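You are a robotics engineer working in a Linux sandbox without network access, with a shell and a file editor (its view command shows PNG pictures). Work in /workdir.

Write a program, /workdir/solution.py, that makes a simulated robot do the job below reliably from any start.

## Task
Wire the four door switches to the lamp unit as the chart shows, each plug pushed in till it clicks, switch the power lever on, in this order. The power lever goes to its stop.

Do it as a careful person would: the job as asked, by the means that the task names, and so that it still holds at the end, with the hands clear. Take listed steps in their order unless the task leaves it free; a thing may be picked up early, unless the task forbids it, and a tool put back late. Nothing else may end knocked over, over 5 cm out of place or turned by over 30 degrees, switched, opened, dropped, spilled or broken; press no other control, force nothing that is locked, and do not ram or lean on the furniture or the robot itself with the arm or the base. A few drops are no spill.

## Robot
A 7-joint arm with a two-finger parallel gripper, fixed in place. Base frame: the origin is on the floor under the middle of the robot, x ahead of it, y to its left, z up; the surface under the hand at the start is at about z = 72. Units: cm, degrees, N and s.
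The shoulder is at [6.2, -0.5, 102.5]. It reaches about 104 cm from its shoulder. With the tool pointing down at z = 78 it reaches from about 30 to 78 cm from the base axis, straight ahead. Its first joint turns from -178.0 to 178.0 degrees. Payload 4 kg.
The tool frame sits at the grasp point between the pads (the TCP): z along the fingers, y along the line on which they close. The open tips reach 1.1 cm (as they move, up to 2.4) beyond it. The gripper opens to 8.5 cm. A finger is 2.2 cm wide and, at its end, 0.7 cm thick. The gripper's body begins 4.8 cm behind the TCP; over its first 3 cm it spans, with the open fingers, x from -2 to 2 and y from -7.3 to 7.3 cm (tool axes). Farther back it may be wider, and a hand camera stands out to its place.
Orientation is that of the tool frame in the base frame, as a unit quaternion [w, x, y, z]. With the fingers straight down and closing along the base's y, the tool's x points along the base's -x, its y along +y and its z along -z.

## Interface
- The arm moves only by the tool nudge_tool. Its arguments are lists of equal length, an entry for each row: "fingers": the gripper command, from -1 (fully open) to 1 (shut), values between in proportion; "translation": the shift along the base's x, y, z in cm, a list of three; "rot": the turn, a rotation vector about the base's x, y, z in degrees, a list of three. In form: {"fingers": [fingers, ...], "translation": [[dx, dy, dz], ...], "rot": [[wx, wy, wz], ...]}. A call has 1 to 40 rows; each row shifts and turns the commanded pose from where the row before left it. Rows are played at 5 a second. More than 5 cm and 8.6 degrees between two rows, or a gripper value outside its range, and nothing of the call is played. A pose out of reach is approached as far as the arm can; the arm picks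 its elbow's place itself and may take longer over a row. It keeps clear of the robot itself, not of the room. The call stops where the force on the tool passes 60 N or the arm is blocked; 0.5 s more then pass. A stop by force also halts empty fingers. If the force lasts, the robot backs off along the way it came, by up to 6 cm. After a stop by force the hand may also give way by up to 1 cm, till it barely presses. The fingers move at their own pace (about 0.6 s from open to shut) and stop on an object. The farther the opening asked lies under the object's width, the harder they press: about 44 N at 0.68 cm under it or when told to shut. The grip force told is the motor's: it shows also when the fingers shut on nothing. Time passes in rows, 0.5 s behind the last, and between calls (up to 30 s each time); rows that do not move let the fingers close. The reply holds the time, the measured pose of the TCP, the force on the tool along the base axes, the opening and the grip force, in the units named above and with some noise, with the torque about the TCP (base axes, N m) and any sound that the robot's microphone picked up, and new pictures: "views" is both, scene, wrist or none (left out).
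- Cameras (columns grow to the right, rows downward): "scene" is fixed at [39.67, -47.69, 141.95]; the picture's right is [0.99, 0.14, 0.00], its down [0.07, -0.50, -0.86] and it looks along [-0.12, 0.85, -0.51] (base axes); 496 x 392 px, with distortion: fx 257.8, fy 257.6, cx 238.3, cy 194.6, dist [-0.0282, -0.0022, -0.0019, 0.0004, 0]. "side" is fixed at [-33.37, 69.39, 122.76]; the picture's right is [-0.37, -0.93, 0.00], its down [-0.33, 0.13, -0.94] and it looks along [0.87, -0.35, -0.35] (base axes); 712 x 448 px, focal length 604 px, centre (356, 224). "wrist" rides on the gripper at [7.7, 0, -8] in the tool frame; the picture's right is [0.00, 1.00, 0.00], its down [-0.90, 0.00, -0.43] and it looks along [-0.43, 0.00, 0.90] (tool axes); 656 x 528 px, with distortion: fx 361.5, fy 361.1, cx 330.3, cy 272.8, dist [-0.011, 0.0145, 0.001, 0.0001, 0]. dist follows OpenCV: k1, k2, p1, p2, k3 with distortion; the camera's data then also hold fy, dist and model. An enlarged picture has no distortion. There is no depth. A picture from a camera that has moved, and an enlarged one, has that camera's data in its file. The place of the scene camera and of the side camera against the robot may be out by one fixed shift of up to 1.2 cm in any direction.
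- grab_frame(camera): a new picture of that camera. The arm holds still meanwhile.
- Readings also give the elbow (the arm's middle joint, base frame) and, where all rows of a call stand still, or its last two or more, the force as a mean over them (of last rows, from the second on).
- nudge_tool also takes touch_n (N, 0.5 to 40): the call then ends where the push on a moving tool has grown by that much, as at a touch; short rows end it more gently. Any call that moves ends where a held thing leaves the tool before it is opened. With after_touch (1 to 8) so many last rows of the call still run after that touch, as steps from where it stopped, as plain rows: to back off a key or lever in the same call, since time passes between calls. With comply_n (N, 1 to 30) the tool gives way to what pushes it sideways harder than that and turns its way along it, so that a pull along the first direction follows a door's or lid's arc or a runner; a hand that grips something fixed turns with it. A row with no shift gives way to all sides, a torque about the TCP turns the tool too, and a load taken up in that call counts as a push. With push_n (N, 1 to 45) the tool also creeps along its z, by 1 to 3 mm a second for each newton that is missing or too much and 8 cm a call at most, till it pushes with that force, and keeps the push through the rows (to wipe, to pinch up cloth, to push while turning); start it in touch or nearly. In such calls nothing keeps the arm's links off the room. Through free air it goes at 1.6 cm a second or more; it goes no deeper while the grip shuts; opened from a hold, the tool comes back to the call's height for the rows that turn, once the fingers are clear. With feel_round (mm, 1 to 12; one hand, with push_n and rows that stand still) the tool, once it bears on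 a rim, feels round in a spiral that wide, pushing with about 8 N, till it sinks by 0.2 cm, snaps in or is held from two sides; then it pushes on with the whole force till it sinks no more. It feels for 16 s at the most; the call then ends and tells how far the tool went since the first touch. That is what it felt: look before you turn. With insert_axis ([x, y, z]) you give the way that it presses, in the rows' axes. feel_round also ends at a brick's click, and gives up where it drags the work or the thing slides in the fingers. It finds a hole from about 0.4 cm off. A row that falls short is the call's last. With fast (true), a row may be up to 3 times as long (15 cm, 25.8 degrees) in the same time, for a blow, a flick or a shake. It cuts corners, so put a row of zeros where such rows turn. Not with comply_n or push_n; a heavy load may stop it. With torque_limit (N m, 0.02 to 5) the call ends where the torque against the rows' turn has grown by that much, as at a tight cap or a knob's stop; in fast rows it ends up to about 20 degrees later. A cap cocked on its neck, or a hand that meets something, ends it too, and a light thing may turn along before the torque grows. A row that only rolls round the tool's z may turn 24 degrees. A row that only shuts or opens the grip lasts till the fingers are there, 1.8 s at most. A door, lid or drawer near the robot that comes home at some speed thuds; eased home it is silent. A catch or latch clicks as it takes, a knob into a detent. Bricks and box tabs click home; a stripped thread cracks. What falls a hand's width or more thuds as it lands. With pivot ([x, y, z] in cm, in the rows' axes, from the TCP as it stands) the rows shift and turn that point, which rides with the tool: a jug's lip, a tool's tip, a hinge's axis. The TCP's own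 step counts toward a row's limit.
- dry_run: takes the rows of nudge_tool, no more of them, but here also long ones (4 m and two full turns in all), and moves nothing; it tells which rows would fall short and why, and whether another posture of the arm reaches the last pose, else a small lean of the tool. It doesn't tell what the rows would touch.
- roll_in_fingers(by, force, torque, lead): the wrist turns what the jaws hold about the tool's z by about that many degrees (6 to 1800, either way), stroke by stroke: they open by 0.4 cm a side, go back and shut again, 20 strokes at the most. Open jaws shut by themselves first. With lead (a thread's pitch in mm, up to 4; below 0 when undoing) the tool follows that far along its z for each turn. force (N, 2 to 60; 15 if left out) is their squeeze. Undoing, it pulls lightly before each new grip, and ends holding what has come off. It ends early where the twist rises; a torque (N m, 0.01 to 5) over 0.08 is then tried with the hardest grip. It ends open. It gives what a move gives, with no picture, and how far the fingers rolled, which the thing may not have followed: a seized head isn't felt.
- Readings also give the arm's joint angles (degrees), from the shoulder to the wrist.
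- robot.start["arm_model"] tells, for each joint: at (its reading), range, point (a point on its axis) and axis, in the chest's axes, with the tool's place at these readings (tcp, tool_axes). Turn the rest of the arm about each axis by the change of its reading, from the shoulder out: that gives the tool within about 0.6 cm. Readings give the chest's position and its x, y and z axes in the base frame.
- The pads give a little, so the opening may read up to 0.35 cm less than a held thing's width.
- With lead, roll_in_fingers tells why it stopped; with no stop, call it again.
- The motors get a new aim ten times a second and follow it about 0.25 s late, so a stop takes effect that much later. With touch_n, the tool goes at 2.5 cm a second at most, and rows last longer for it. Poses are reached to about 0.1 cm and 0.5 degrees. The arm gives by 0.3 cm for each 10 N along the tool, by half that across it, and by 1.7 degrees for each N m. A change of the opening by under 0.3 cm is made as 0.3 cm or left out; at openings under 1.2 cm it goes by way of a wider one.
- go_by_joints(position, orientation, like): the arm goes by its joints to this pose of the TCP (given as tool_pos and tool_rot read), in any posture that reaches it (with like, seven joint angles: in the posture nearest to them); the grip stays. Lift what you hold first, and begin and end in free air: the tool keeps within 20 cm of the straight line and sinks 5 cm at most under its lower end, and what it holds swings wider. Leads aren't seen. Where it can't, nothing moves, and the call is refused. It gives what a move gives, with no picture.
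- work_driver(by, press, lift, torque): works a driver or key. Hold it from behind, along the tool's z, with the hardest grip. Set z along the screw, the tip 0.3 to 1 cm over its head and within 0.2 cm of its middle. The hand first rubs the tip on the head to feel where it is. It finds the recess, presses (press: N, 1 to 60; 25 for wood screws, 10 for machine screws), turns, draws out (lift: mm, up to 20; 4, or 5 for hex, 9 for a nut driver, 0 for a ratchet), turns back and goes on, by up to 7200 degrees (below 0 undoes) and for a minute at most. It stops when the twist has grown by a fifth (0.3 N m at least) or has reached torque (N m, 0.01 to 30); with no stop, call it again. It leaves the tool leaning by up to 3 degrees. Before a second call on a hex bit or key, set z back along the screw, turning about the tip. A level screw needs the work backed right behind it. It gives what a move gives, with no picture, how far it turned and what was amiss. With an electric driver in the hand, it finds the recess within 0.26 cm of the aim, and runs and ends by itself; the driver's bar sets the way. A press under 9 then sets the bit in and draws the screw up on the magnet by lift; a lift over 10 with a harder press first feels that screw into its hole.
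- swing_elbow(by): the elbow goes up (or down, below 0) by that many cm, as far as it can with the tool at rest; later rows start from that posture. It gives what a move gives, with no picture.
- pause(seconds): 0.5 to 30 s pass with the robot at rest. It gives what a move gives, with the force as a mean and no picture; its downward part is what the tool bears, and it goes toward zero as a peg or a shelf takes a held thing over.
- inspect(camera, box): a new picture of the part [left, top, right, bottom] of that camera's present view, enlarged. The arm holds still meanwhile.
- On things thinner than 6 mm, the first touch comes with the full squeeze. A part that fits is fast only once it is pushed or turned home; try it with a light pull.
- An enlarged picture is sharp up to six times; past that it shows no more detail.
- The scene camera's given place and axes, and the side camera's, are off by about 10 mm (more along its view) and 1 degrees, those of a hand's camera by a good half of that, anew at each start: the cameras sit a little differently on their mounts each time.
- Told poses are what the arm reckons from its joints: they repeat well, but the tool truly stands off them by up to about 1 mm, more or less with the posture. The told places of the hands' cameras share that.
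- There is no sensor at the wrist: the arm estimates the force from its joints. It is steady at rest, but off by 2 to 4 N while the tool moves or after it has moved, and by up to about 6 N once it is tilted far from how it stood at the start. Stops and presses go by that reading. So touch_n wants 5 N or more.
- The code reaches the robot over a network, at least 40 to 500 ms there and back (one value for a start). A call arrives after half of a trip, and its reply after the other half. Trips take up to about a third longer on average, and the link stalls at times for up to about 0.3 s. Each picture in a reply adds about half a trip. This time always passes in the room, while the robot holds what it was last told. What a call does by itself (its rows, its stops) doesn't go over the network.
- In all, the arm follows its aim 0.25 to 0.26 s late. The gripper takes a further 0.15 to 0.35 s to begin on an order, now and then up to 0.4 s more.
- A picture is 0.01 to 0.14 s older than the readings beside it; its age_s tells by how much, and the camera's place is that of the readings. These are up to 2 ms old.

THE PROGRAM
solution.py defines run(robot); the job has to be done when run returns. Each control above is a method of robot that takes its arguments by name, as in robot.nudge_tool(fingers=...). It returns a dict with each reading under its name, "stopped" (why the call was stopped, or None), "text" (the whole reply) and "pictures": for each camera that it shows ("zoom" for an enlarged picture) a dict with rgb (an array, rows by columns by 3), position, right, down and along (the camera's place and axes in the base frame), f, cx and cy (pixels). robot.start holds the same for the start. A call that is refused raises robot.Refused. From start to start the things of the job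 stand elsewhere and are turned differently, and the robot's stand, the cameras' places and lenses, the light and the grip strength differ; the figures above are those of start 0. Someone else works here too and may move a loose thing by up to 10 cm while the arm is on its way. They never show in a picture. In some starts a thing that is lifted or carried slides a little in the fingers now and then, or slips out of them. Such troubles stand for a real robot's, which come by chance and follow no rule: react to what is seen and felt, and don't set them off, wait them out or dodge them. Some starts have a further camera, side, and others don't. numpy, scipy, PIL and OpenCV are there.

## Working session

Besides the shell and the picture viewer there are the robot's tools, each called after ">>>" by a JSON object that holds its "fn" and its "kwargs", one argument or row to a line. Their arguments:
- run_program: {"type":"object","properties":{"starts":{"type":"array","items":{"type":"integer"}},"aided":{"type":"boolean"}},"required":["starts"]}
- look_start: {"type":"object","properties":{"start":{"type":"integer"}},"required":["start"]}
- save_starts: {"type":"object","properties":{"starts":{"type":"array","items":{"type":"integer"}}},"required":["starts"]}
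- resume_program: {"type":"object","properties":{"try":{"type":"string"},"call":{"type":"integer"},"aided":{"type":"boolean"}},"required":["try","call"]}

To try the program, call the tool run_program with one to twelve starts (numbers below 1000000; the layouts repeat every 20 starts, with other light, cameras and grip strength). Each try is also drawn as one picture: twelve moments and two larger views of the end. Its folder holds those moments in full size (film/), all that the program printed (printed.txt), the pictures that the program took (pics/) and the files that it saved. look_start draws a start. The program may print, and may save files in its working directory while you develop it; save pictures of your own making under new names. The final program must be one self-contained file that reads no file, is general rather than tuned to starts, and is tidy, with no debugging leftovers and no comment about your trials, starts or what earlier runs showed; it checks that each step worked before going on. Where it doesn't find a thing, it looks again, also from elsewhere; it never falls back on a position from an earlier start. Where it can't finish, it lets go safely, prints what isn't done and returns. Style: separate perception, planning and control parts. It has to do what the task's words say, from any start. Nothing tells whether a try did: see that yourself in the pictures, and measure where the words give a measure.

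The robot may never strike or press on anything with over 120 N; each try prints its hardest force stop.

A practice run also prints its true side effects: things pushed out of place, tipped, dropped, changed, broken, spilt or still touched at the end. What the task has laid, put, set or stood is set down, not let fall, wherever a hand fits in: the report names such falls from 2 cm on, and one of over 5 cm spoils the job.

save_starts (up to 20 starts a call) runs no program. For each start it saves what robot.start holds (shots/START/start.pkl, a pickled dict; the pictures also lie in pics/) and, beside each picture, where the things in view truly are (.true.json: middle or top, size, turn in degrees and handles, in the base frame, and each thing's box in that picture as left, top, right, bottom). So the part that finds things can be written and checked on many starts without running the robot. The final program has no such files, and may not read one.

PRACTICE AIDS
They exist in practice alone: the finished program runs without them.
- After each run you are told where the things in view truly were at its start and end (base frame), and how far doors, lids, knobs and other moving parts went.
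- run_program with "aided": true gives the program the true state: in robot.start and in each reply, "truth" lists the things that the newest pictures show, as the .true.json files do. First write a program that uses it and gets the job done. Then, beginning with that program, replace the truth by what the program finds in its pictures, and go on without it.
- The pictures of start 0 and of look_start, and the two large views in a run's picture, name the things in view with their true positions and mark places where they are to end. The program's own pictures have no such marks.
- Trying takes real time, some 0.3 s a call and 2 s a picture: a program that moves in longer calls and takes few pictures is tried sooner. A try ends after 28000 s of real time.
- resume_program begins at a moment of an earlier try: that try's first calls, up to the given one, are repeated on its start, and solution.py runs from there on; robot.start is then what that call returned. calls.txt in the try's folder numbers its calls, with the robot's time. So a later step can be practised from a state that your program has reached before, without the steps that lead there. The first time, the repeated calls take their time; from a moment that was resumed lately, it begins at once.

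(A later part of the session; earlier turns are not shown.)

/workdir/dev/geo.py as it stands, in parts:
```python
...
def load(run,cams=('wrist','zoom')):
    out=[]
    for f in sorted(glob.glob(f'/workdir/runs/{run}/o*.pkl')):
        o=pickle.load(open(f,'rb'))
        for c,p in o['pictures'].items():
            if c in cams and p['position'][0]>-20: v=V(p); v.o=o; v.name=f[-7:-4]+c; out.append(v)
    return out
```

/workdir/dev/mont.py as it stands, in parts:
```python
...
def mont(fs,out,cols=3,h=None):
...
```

```bash
cd /workdir; ls; ls dev runs; cat dev/head.py; cat dev/geo.py; cat solution.py | tail -80
```

```text
dev
pics
runs
shots
solution.py
start0
dev:
a.png
b.png
g1.py
g2.py
geo.py
head.py
m0.png
m1.png
m2.png
m3.png
m4.png
mont.py
truth.py
x0.npy

runs:
002_start0
003_start0
004_start0
005_start0
006_start0
007_start21
007_start22
007_start23
007_start24
007_start25
007_start26
007_start27
007_start28
007_start29
007_start30
007_start33
007_start39
import numpy as np, pickle, time
from scipy.spatial.transform import Rotation as Rot
np.set_printoptions(suppress=True,linewidth=200)
def rot_of(q): return Rot.from_quat([q[1],q[2],q[3],q[0]])
KNOWN=('t:','tool_pos','tool_rot','ft_force','moment','grip_w','grasp_f','joint angles','elbow','joints allow','chest','mean force')
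Z=np.array([0,0,1.])
class Arm:
    def __init__(s,robot):
        s.r=robot; s.last=robot.start; s.sync(); s.f=-1; s.n=0; s.T=robot.start.get('truth')
    def sync(s): s.p=np.array(s.last['tool_pos']); s.R=rot_of(s.last['tool_rot'])
    def rep(s,o,tag):
        s.last=o
        print(s.n,tag,'t',o['t'],'pos',np.round(s.B(o['tool_pos']),2),'F',np.round(s.Rb.T@o['ft_force'],1),'M',o['moment'],'w',o['grip_width'],o['grasp_force'],'q',np.round(o['joint angles']).astype(int),[l for l in o['text'].split('\n') if not l.startswith(KNOWN)],o['stopped'] or '')
        if o['pictures']: s.save(o)
        if o.get('truth'): s.T=o['truth']
        return o
    def go(s,p,R=None,f=None,step=4,tag='go',**kw):
        R=s.R if R is None else R
        if f is not None: s.f=f
        d=np.array(p)-s.p; w=np.degrees((R*s.R.inv()).as_rotvec())
        n=int(min(40,max(1,np.ceil(np.linalg.norm(d)/step),np.ceil(np.linalg.norm(w)/8))))
        o=s.r.nudge_tool(fingers=[s.f]*n,translation=[(d/n).tolist()]*n,rot=[(w/n).tolist()]*n,**kw)
        s.p=np.array(p,float); s.R=R; s.rep(o,tag)
        if o['stopped'] or 'out of reach' in o['text']: s.sync()
        return o
    def grip(s,w,**kw):
        s.f=1-2*w/8.5
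        return s.rep(s.r.nudge_tool(fingers=[s.f]*2,translation=[[0,0,0]]*2,rot=[[0,0,0]]*2,**kw),'grip')
    def save(s,o):
        pickle.dump(o,open(f'o{s.n:02d}.pkl','wb')); s.n+=1
    def bench(s,P,yaw):
        s.yaw=yaw; a=np.radians(yaw); s.Rb=np.array([[np.sin(a),-np.cos(a),0],[np.cos(a),np.sin(a),0],[0,0,1]]).T; s.P=np.array([P[0],P[1],72.])
    def W(s,x,y,h): return s.P+s.Rb@np.array([x,y,h])
    def B(s,p): return s.Rb.T@(np.array(p)-s.P)
    def pose(s,yaw,pitch=0): return Rot.from_euler('z',yaw+s.yaw,degrees=True)*Rot.from_euler('y',180-pitch,degrees=True)
    def zoom(s,pt,k,cam='wrist'):
        pic=s.last['pictures'].get(cam) or s.r.start['pictures'][cam]; d=np.array(pt)-pic['position']; zz=d@pic['along']
        x=pic['cx']+pic['f']*(d@pic['right'])/zz; y=pic['cy']+pic['f']*(d@pic['down'])/zz
        H,Wd=pic['rgb'].shape[:2]; w=Wd/k/2; h=H/k/2
        x=np.clip(x,w,Wd-w); y=np.clip(y,h,H-h)
        o=s.r.inspect(camera=cam,box=[int(x-w),int(y-h),int(x+w),int(y+h)]); s.save(o); return o
    def plugs(s,c):
        out=[]
        for x in s.T:
            if x['name']==c+' plug':
                out.append((s.B(x['centre']),(x['yaw']+90-s.yaw+180)%360-180,x)); print('   ',c,np.round(out[-1][0],1),out[-1][1],x['tilt'],x['foot_top_z'])
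        return out
    def pick(s,c,yaw,pitch=10,op=3.2,lift=8):
        d=np.array([-np.sin(np.radians(yaw)),np.cos(np.radians(yaw)),0]); t=np.radians(pitch)
        h=2.4*np.cos(t)+1.0*np.sin(t)+0.15
        b=np.array([c[0],c[1],0])-d*0.8-d*np.tan(t)*(h-0.65)
        s.off=(np.array([c[0],c[1],0])+d*1.9-b)@d, h-0.65
        s.go(s.W(b[0],b[1],h+6),s.pose(yaw,pitch),f=1-2*op/8.5)
        s.go(s.W(b[0],b[1],h+1))
        s.go(s.W(b[0],b[1],h),touch_n=8,views='wrist'); s.grip(0)
        s.go(s.W(b[0],b[1],h+lift),views='wrist')
    def insert(s,x,pitch=10,dx=0,dz=0,y0=-2.31):
        h=4.2+s.off[1]+dz; y=y0-s.off[0]; x=x+dx
        s.go(s.W(x,y-3,h+4),s.pose(0,pitch))
        s.go(s.W(x,y-0.5,h),views='wrist'); s.zoom(s.W(x,y0-1.5,4.2),2.5)
        for i in range(1):
            s.go(s.W(x,y+2.2,h),step=0.15,touch_n=30,tag='push',views='wrist')
    def settle(s,p):
        for i in range(3):
            e=np.array(p)-s.last['tool_pos']
            if np.linalg.norm(e)<0.035: break
            s.go(s.p+e,tag='settle')
def begin(robot):
    a=Arm(robot)
    L=[x for x in a.T if x['name']=='power lever'][0]
    a.bench(L['pivot'],np.degrees(np.arctan2(L['axis'][1],L['axis'][0])))
    R=a.pose(0); q=R.as_quat()[[3,0,1,2]]
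    a.rep(robot.go_by_joints(position=a.W(-10,-10,30).tolist(),orientation=q.tolist(),like=[80,40,55,80,145,-75,20]),'joints'); a.sync()
    return a
def look(a,target,yaw,pitch,dist,**kw):
    R=a.pose(yaw,pitch); cam=a.W(*target)-dist*R.apply([-0.429,0,0.9033]); p=cam-R.apply([7.7,0,-8])
    a.go(p,R); a.go(p,R,views='wrist')
def reach(a,p,R):
    return np.linalg.norm(p-R.apply([0,0,31])-[6,0,102.5])
def begin(robot):
    a=Arm(robot)
    L=[x for x in a.T if x['name']=='power lever'][0]
    a.bench(L['pivot'],np.degrees(np.arctan2(L['axis'][1],L['axis'][0])))
    R=a.pose(0); q=R.as_quat()[[3,0,1,2]]
    a.rep(robot.go_by_joints(position=a.W(-10,-12,36).tolist(),orientation=q.tolist(),like=[a.yaw-25,35,-55,80,-150,-80,-20]),'joints'); a.sync()
    return a
import numpy as np, cv2, pickle, glob, json
from scipy.spatial.transform import Rotation as Rot
from scipy.optimize import least_squares
from scipy.ndimage import map_coordinates
class V:
    def __init__(s,p):
        s.rgb=p['rgb']; s.pos=np.array(p['position'],float); R=np.array([p['right'],p['down'],p['along']],float).T
        U,_,Vt=np.linalg.svd(R); s.R=U@Vt
        s.f=p['f']; s.fy=p.get('fy',s.f); s.c=np.array([p['cx'],p['cy']]); s.d=np.array(p.get('dist',np.zeros(5)),float)
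        s.g=cv2.GaussianBlur(s.rgb.astype(np.float32).mean(2),(0,0),0.8)
    def proj(s,P,he=np.zeros(6)):
        R=s.R@Rot.from_rotvec(he[3:]).as_matrix(); q=(P-s.pos-s.R@he[:3])@R
        x=q[...,0]/q[...,2]; y=q[...,1]/q[...,2]; r2=x*x+y*y; k1,k2,p1,p2,k3=s.d
        k=1+r2*(k1+r2*(k2+r2*k3))
        return np.stack([s.f*(x*k+2*p1*x*y+p2*(r2+2*x*x)),s.fy*(y*k+p1*(r2+2*y*y)+2*p2*x*y)],-1)+s.c
def load(run,cams=('wrist','zoom')):
    out=[]
    for f in sorted(glob.glob(f'/workdir/runs/{run}/o*.pkl')):
        o=pickle.load(open(f,'rb'))
        for c,p in o['pictures'].items():
            if c in cams and p['position'][0]>-20: v=V(p); v.o=o; v.name=f[-7:-4]+c; out.append(v)
    return out
        return s.rep(s.r.nudge_tool(fingers=[s.f]*2,translation=[[0,0,0]]*2,rot=[[0,0,0]]*2,**kw),'grip')
    def save(s,o):
        pickle.dump(o,open(f'o{s.n:02d}.pkl','wb')); s.n+=1
    def bench(s,P,yaw):
        s.yaw=yaw; a=np.radians(yaw); s.Rb=np.array([[np.sin(a),-np.cos(a),0],[np.cos(a),np.sin(a),0],[0,0,1]]).T; s.P=np.array([P[0],P[1],72.])
    def W(s,x,y,h): return s.P+s.Rb@np.array([x,y,h])
    def B(s,p): return s.Rb.T@(np.array(p)-s.P)
    def pose(s,yaw,pitch=0): return Rot.from_euler('z',yaw+s.yaw,degrees=True)*Rot.from_euler('y',180-pitch,degrees=True)
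    def zoom(s,pt,k,cam='wrist'):
        pic=s.last['pictures'].get(cam) or s.r.start['pictures'][cam]; d=np.array(pt)-pic['position']; zz=d@pic['along']
        x=pic['cx']+pic['f']*(d@pic['right'])/zz; y=pic['cy']+pic['f']*(d@pic['down'])/zz
        H,Wd=pic['rgb'].shape[:2]; w=Wd/k/2; h=H/k/2
        x=np.clip(x,w,Wd-w); y=np.clip(y,h,H-h)
        o=s.r.inspect(camera=cam,box=[int(x-w),int(y-h),int(x+w),int(y+h)]); s.save(o); return o
    def plugs(s,c):
        out=[]
        for x in s.T:
            if x['name']==c+' plug':
                out.append((s.B(x['centre']),(x['yaw']+90-s.yaw+180)%360-180,x)); print('   ',c,np.round(out[-1][0],1),out[-1][1],x['tilt'],x['foot_top_z'])
        return out
    def pick(s,c,yaw,pitch=10,op=3.2,lift=8):
        d=np.array([-np.sin(np.radians(yaw)),np.cos(np.radians(yaw)),0]); t=np.radians(pitch)
        h=2.4*np.cos(t)+1.0*np.sin(t)+0.15
        b=np.array([c[0],c[1],0])-d*0.8-d*np.tan(t)*(h-0.65)
        s.off=(np.array([c[0],c[1],0])+d*1.9-b)@d, h-0.65
        s.go(s.W(b[0],b[1],h+6),s.pose(yaw,pitch),f=1-2*op/8.5)
        s.go(s.W(b[0],b[1],h+1))
        s.go(s.W(b[0],b[1],h),touch_n=8,views='wrist'); s.grip(0)
        s.go(s.W(b[0],b[1],h+lift),views='wrist')
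    def insert(s,x,pitch=10,dx=0,dz=0,y0=-2.31):
        h=4.2+s.off[1]+dz; y=y0-s.off[0]; x=x+dx
        s.go(s.W(x,y-3,h+4),s.pose(0,pitch))
        s.go(s.W(x,y-0.5,h),views='wrist'); s.zoom(s.W(x,y0-1.5,4.2),2.5)
        for i in range(1):
            s.go(s.W(x,y+2.2,h),step=0.15,touch_n=30,tag='push',views='wrist')
    def settle(s,p):
        for i in range(3):
            e=np.array(p)-s.last['tool_pos']
            if np.linalg.norm(e)<0.035: break
            s.go(s.p+e,tag='settle')
def begin(robot):
    a=Arm(robot)
    L=[x for x in a.T if x['name']=='power lever'][0]
    a.bench(L['pivot'],np.degrees(np.arctan2(L['axis'][1],L['axis'][0])))
    R=a.pose(0); q=R.as_quat()[[3,0,1,2]]
    a.rep(robot.go_by_joints(position=a.W(-10,-10,30).tolist(),orientation=q.tolist(),like=[80,40,55,80,145,-75,20]),'joints'); a.sync()
    return a
def look(a,target,yaw,pitch,dist,**kw):
    R=a.pose(yaw,pitch); cam=a.W(*target)-dist*R.apply([-0.429,0,0.9033]); p=cam-R.apply([7.7,0,-8])
    a.go(p,R); a.go(p,R,views='wrist')
def reach(a,p,R):
    return np.linalg.norm(p-R.apply([0,0,31])-[6,0,102.5])
def begin(robot):
    a=Arm(robot)
    L=[x for x in a.T if x['name']=='power lever'][0]
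    a.bench(L['pivot'],np.degrees(np.arctan2(L['axis'][1],L['axis'][0])))
    R=a.pose(0); q=R.as_quat()[[3,0,1,2]]
    a.rep(robot.go_by_joints(position=a.W(-10,-12,36).tolist(),orientation=q.tolist(),like=[a.yaw-25,35,-55,80,-150,-80,-20]),'joints'); a.sync()
    return a
def run(robot):
    a=begin(robot)
    a.go(a.p,views='wrist')
    look(a,(-12,32,14),0,40,52)
    a.zoom(a.W(-12,32,14),1.5)
    for cx,views in ((0,((-40,30),(0,10),(40,0))),(-21,((-40,0),(0,10),(40,30)))):
        for yaw,pitch in views: look(a,(cx,-2.3,4.2),yaw,pitch,23)
    for t in ((-33,8,0),(-25,-8,0),(3,-8,0),(13,8,0)):
        for pitch in range(0,45,5):
            R=a.pose(0,pitch); p=a.W(*t)-36*R.apply([-0.429,0,0.9033])-R.apply([7.7,0,-8])
            if reach(a,p,R)<69: break
        look(a,t,0,pitch,36)
    for c in ('white','red','yellow','green'):
        T=a.T; a.T=robot.start['truth']; ps=a.plugs(c); a.T=T
        if not ps: continue
        pos,yaw,_=ps[0]
        for pitch in range(10,45,5):
            R=a.pose(yaw,pitch); p=a.W(pos[0],pos[1],2.7)-R.apply([0,0,1.8])*[1,1,0]+Z*10
            if reach(a,p,R)<70: break
        if pitch>25: continue
        a.go(a.p*[1,1,0]+Z*94); a.go(p*[1,1,0]+Z*92,R,f=.3); a.go(p,views='wrist')
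```

View /workdir/start0/pics/000_scene.png

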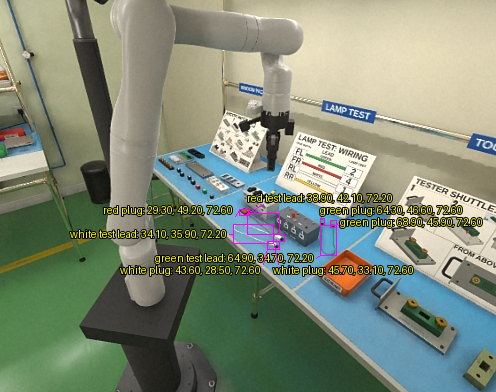

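```bash
cd /workdir/dev; cat mont.py truth.py g1.py; ls ../runs/007_start21 ../runs/007_start21/pics; python3 -c "
import pickle
o=pickle.load(open('../runs/007_start21/o00.pkl','rb'))
for k,v in o.items():
    if k not in('pictures','truth'): print(k,v)
for t in o['truth']: print(t)
s=pickle.load(open('../shots/0/start.pkl','rb'))
print(s.keys()); print(s['arm_model'])
"
```

```text
import sys,cv2,numpy as np,os
def mont(fs,out,cols=3,h=None):
    ims=[]
    for f in fs:
        im=cv2.imread(f) if isinstance(f,str) else f.copy()
        if h: im=cv2.resize(im,(int(im.shape[1]*h/im.shape[0]),h),interpolation=cv2.INTER_AREA)
        if isinstance(f,str): cv2.putText(im,os.path.basename(f)[:-4],(5,15),0,.5,(0,0,255),1)
        ims.append(im)
    H=max(i.shape[0] for i in ims); W=max(i.shape[1] for i in ims)
    ims=[cv2.copyMakeBorder(i,0,H-i.shape[0],0,W-i.shape[1],0) for i in ims]
    while len(ims)%cols: ims.append(np.zeros_like(ims[0]))
    cv2.imwrite(out,np.vstack([np.hstack(ims[i:i+cols]) for i in range(0,len(ims),cols)]))
if __name__=='__main__':
    mont(sys.argv[4:],sys.argv[1],int(sys.argv[2]),int(sys.argv[3]) or None)
import json, numpy as np
def truth(i):
    out={}
    for c in ['scene','wrist','side']:
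        try: t=json.load(open(f'/workdir/shots/{i}/pics/000_{c}.true.json'))['things']
        except: continue
        for x in t: out[(x['name'],tuple(x['centre']))]=x
    return list(out.values())
if __name__=='__main__':
  for i in range(20):
    T=truth(i)
    L=[x for x in T if x['name']=='power lever']
    if not L: print(i,'nolever'); continue
    L=L[0]; a=np.array(L['axis'][:2]); p=np.array(L['pivot'][:2]); u=np.array([a[1],-a[0]])
    yaw=np.degrees(np.arctan2(a[1],a[0]))
    s=f"{i:2d} lever {L['pivot']} ax {yaw:.0f} r{np.linalg.norm(p-[6,0]):.0f} | "
    for x in T:
        if 'plug' in x['name']:
            d=np.array(x['centre'][:2])-p
            s+=f"{x['name'][0]}({d@u:.0f},{d@a:.0f},{(x['yaw']+90-yaw+180)%360-180:.0f},r{np.linalg.norm(np.array(x['centre'][:2])-[6,0]):.0f}{'' if x['tilt']==90 and x['centre'][2]==72.6 else '!'+str((x['tilt'],x['centre'][2]))}) "
    print(s)
    print('   ',set(x['name'] for x in T)-{'power lever'}-{f'{c} {k}' for c in ['red','green','white','yellow'] for k in ['plug','test lead']}) if 0 else None
from geo import *
vs=load('003_start0')+load('002_start0')
def frame(b):
    a=np.array([np.cos(b[2]),np.sin(b[2]),0]); u=np.array([a[1],-a[0],0]); return np.array([b[0],b[1],0]),u,a
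P=np.array([51.1,36.9]); a=np.array([1,1])/2**.5; u=np.array([1,-1])/2**.5
box=[np.r_[P-2*a,np.pi/4],np.r_[P-2*a-19*u,np.pi/4]]
Z=np.array([0,0,1.])
# blobs
dets=[]
for v in vs:
    g=v.g; c=[]
    for th in (60,80,100):
        n,lab,st,cen=cv2.connectedComponentsWithStats((g<th).astype(np.uint8))
        for i in range(1,n):
            if st[i,4]<30 or st[i,4]>60000: continue
            m=(lab==i).astype(np.uint8); cn=cv2.findContours(m,0,1)[0][0]
            ap=cv2.approxPolyDP(cn,0.04*cv2.arcLength(cn,True),True)
            if len(ap)==4 and cv2.contourArea(cn)>0.93*cv2.contourArea(cv2.convexHull(cn)): c.append((cen[i],st[i,4]))
    for b in range(2):
        o,uu,aa=frame(box[b])
        for k in range(4):
            p=o+uu*(k-1.5)*3.4+Z*76.2; px=v.proj(p); sc=v.f/np.linalg.norm(p-v.pos)
            cc=[x for x in c if np.linalg.norm(x[0]-px)<1.5*sc and 0.2*sc*sc<x[1]<1.2*sc*sc]
            if cc: dets.append((v,b,k,min(cc,key=lambda x:np.linalg.norm(x[0]-px))[0],sc))
print(len(dets))
def res(x):
    r=[]
    for v,b,k,c,sc in dets:
        o,uu,aa=frame(x[6+3*b:9+3*b]); r.append((v.proj(o+uu*(k-1.5)*x[12]+Z*x[13+b],x[:6])-c)/sc)
    return np.ravel(r)
x=np.r_[np.zeros(6),box[0],box[1],3.4,76.2,76.2]
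s=least_squares(res,x,loss='cauchy',f_scale=0.2);s=least_squares(res,s.x,loss='cauchy',f_scale=0.03); x=s.x
print(np.round(x,3),np.degrees(x[3:6]),np.degrees(x[[8,11]]), np.median(abs(s.fun)))
for b in range(2): d=x[6+3*b:8+3*b]-P; print(d@u,d@a)
np.save('x0.npy',x)
print(np.round(np.abs(s.fun).reshape(-1,2).max(1),2))
# rectified faces
out=[]
for v in vs:
  for b in range(2):
    if v.name in ('o01zoom','o14zoom','o16zoom','o02zoom','o12zoom','o15zoom') :
        o,uu,aa=frame(x[6+3*b:9+3*b]); X,Zz=np.meshgrid(np.arange(-9,9,.02),np.arange(83,71,-.02))
        px=v.proj(o+X[...,None]*uu+Zz[...,None]*Z,x[:6]).astype(np.float32)
        im=cv2.remap(v.rgb,px[...,0],px[...,1],1)
        if (im.sum(2)>0).mean()>0.02:
            for t in range(-8,9): cv2.line(im,(int((t+9)*50),0),(int((t+9)*50),600),(255,255,0) if t else (255,0,0),1)
            for t in range(72,83): cv2.line(im,(0,int((83-t)*50)),(900,int((83-t)*50)),(255,255,0) if t!=72 else (255,0,0),1)
            cv2.putText(im,v.name,(5,20),0,.7,(255,0,0),2); out.append(im[...,::-1])
from mont import mont
mont(out[:6],'a.png',2)
../runs/007_start21:
calls.txt
film
film.png
o00.pkl
o01.pkl
o02.pkl
o03.pkl
o04.pkl
o05.pkl
o06.pkl
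o07.pkl
o08.pkl
o09.pkl
o10.pkl
o11.pkl
o12.pkl
o13.pkl
o14.pkl
o15.pkl
o16.pkl
pics
printed.txt
solution.py

../runs/007_start21/pics:
000_scene.json
000_scene.png
000_side.json
000_side.png
000_wrist.json
000_wrist.png
003_wrist.json
003_wrist.png
005_wrist.json
005_wrist.png
006_zoom.json
006_zoom.png
009_wrist.json
009_wrist.png
012_wrist.json
012_wrist.png
014_wrist.json
014_wrist.png
017_wrist.json
017_wrist.png
019_wrist.json
019_wrist.png
022_wrist.json
022_wrist.png
024_wrist.json
024_wrist.png
027_wrist.json
027_wrist.png
030_wrist.json
030_wrist.png
032_wrist.json
032_wrist.png
036_wrist.json
036_wrist.png
040_wrist.json
040_wrist.png
045_wrist.json
045_wrist.png
049_wrist.json
049_wrist.png
stopped None
text t: 15.1
tool_pos: [24.95, 32.01, 107.94]
tool_rot: [0.002, -0.383, 0.924, 0.0]
ft_force: [0.1, 1.1, -0.8]
mean force: [0.07, 1.18, -0.79]
moment: [-0.17, -0.11, 0.03]
grip_width: 8.51
grasp_force: 0.1
joint angles: [13.0, 16.3, -60.7, 89.9, -165.5, -82.0, -29.7]
elbow: [17.2, 1.7, 142.99]
joints allow a turn about the tool's z of: [150.0, -250.0]
chest position: [-0.01, 0.02, 102.49]
chest axes: [[1.0, 0.0, 0.0], [0.0, 1.0, 0.0], [0.0, 0.0, 1.0]]
t 15.1
tool_pos [24.95, 32.01, 107.94]
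tool_rot [0.002, -0.383, 0.924, 0.0]
ft_force [0.1, 1.1, -0.8]
mean force [0.07, 1.18, -0.79]
moment [-0.17, -0.11, 0.03]
grip_width 8.51
grasp_force 0.1
joint angles [13.0, 16.3, -60.7, 89.9, -165.5, -82.0, -29.7]
elbow [17.2, 1.7, 142.99]
joints allow a turn about the tool's z of [150.0, -250.0]
chest position [-0.01, 0.02, 102.49]
chest axes [[1.0, 0.0, 0.0], [0.0, 1.0, 0.0], [0.0, 0.0, 1.0]]
{'name': 'green test lead', 'centre': [52.1, 29.7, 72.2], 'corners': [[56.5, 38.6, 72.6], [46.6, 24.6, 72.2], [49.0, 22.6, 72.2], [59.1, 34.8, 72.6]], 'top_z': 72.6}
{'name': 'green plug', 'centre': [58.7, 40.1, 72.6], 'size': [1.6, 1.3, 3.8], 'yaw': -56.0, 'tilt': 90, 'foot_top_z': [72.0, 73.3]}
{'name': 'green plug', 'centre': [61.3, 36.3, 72.6], 'size': [1.6, 1.3, 3.8], 'yaw': -56.0, 'tilt': 90, 'foot_top_z': [72.0, 73.3]}
{'name': 'red test lead', 'centre': [16.5, 39.1, 72.2], 'corners': [[10.4, 46.3, 72.6], [18.5, 31.6, 72.2], [21.7, 33.5, 72.2], [14.5, 48.3, 72.6]], 'top_z': 72.6}
{'name': 'red plug', 'centre': [9.2, 48.6, 72.6], 'size': [1.6, 1.3, 3.8], 'yaw': 27.0, 'tilt': 90, 'foot_top_z': [72.0, 73.3]}
{'name': 'red plug', 'centre': [13.3, 50.7, 72.6], 'size': [1.6, 1.3, 3.8], 'yaw': 27.0, 'tilt': 90, 'foot_top_z': [72.0, 73.3]}
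{'name': 'white test lead', 'centre': [32.2, 28.3, 72.2], 'corners': [[28.9, 35.1, 72.2], [31.5, 18.9, 72.6], [36.0, 19.7, 72.6], [32.2, 35.7, 72.2]], 'top_z': 72.6}
{'name': 'white plug', 'centre': [36.5, 17.2, 72.6], 'size': [1.6, 1.3, 3.8], 'yaw': -170.0, 'tilt': 90, 'foot_top_z': [72.0, 73.3]}
{'name': 'white plug', 'centre': [32.0, 16.4, 72.6], 'size': [1.6, 1.3, 3.8], 'yaw': -170.0, 'tilt': 90, 'foot_top_z': [72.0, 73.3]}
{'name': 'yellow test lead', 'centre': [16.0, 63.5, 72.2], 'corners': [[8.9, 61.1, 72.2], [11.0, 58.1, 72.2], [24.6, 66.0, 72.6], [22.9, 70.3, 72.6]], 'top_z': 72.6}
{'name': 'yellow plug', 'centre': [25.3, 71.3, 72.6], 'size': [1.6, 1.3, 3.8], 'yaw': -69.0, 'tilt': 90, 'foot_top_z': [72.0, 73.3]}
{'name': 'yellow plug', 'centre': [27.0, 67.0, 72.6], 'size': [1.6, 1.3, 3.8], 'yaw': -69.0, 'tilt': 90, 'foot_top_z': [72.0, 73.3]}
{'name': 'power lever', 'centre': [40.0, 33.9, 81.1], 'handles': [[39.9, 33.9, 81.4]], 'moves': 'turns', 'axis': [0.71, 0.71, 0.0], 'pivot': [40.5, 33.4, 79.4], 'now': -22.0, 'shut_open': [-22.0, 22.0]}
dict_keys(['stopped', 'text', 't', 'tool_pos', 'tool_rot', 'ft_force', 'moment', 'grip_width', 'grasp_force', 'joint angles', 'elbow', 'chest position', 'chest axes', 'pictures', 'arm_model'])
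{'at': [16.36, 14.7, -24.04, 80.33, 5.87, 86.18, 139.89], 'range': [[-175.0, 175.0], [-126.0, 126.0], [-175.0, 175.0], [2.0, 145.0], [-175.0, 175.0], [-117.0, 117.0], [-175.0, 175.0]], 'point': [[6.0, 0.0, -12.84], [6.15, -0.52, 0.0], [11.45, 0.38, 20.35], [16.17, 2.37, 40.76], [31.67, 16.25, 39.46], [39.75, 23.07, 38.76], [39.73, 23.11, 22.01]], 'axis': [[0.0, 0.0, 1.0], [-0.2816, 0.9595, 0.0], [-0.2435, -0.0715, -0.9673], [-0.6353, 0.7653, 0.1034], [-0.7633, -0.6426, 0.066], [-0.644, 0.765, 0.0013], [0.0004, -0.0015, 1.0]], 'slides': [False, False, False, False, False, False, False], 'tcp': [39.73, 23.13, 7.81], 'tool_axes': [[-1.0, 0.0004, 0.0004], [0.0004, 1.0, 0.0015], [-0.0004, 0.0015, -1.0]]}
```

```bash
cd /workdir/dev; cat > show.py <<'E'
import sys,pickle,cv2
from mont import mont
def show(out,cols,h,items):
    ims=[]
    for it in items:
        run,n=it.split(':'); o=pickle.load(open(f'/workdir/runs/{run}/o{int(n):02d}.pkl','rb'))
        for c,p in o['pictures'].items():
            im=p['rgb'][...,::-1].copy(); cv2.putText(im,it,(5,20),0,.7,(0,0,255),2); ims.append(im)
    mont(ims,out,cols,h)
if __name__=='__main__': show(sys.argv[1],int(sys.argv[2]),int(sys.argv[3]) or None,sys.argv[4:])
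E
python3 show.py a.png 3 0 007_start21:{0,1,2,3,4,5,6,7,8}; python3 show.py b.png 3 0 007_start21:{9,10,11,12,13,14,15,16}
```

```text
(no output)
```

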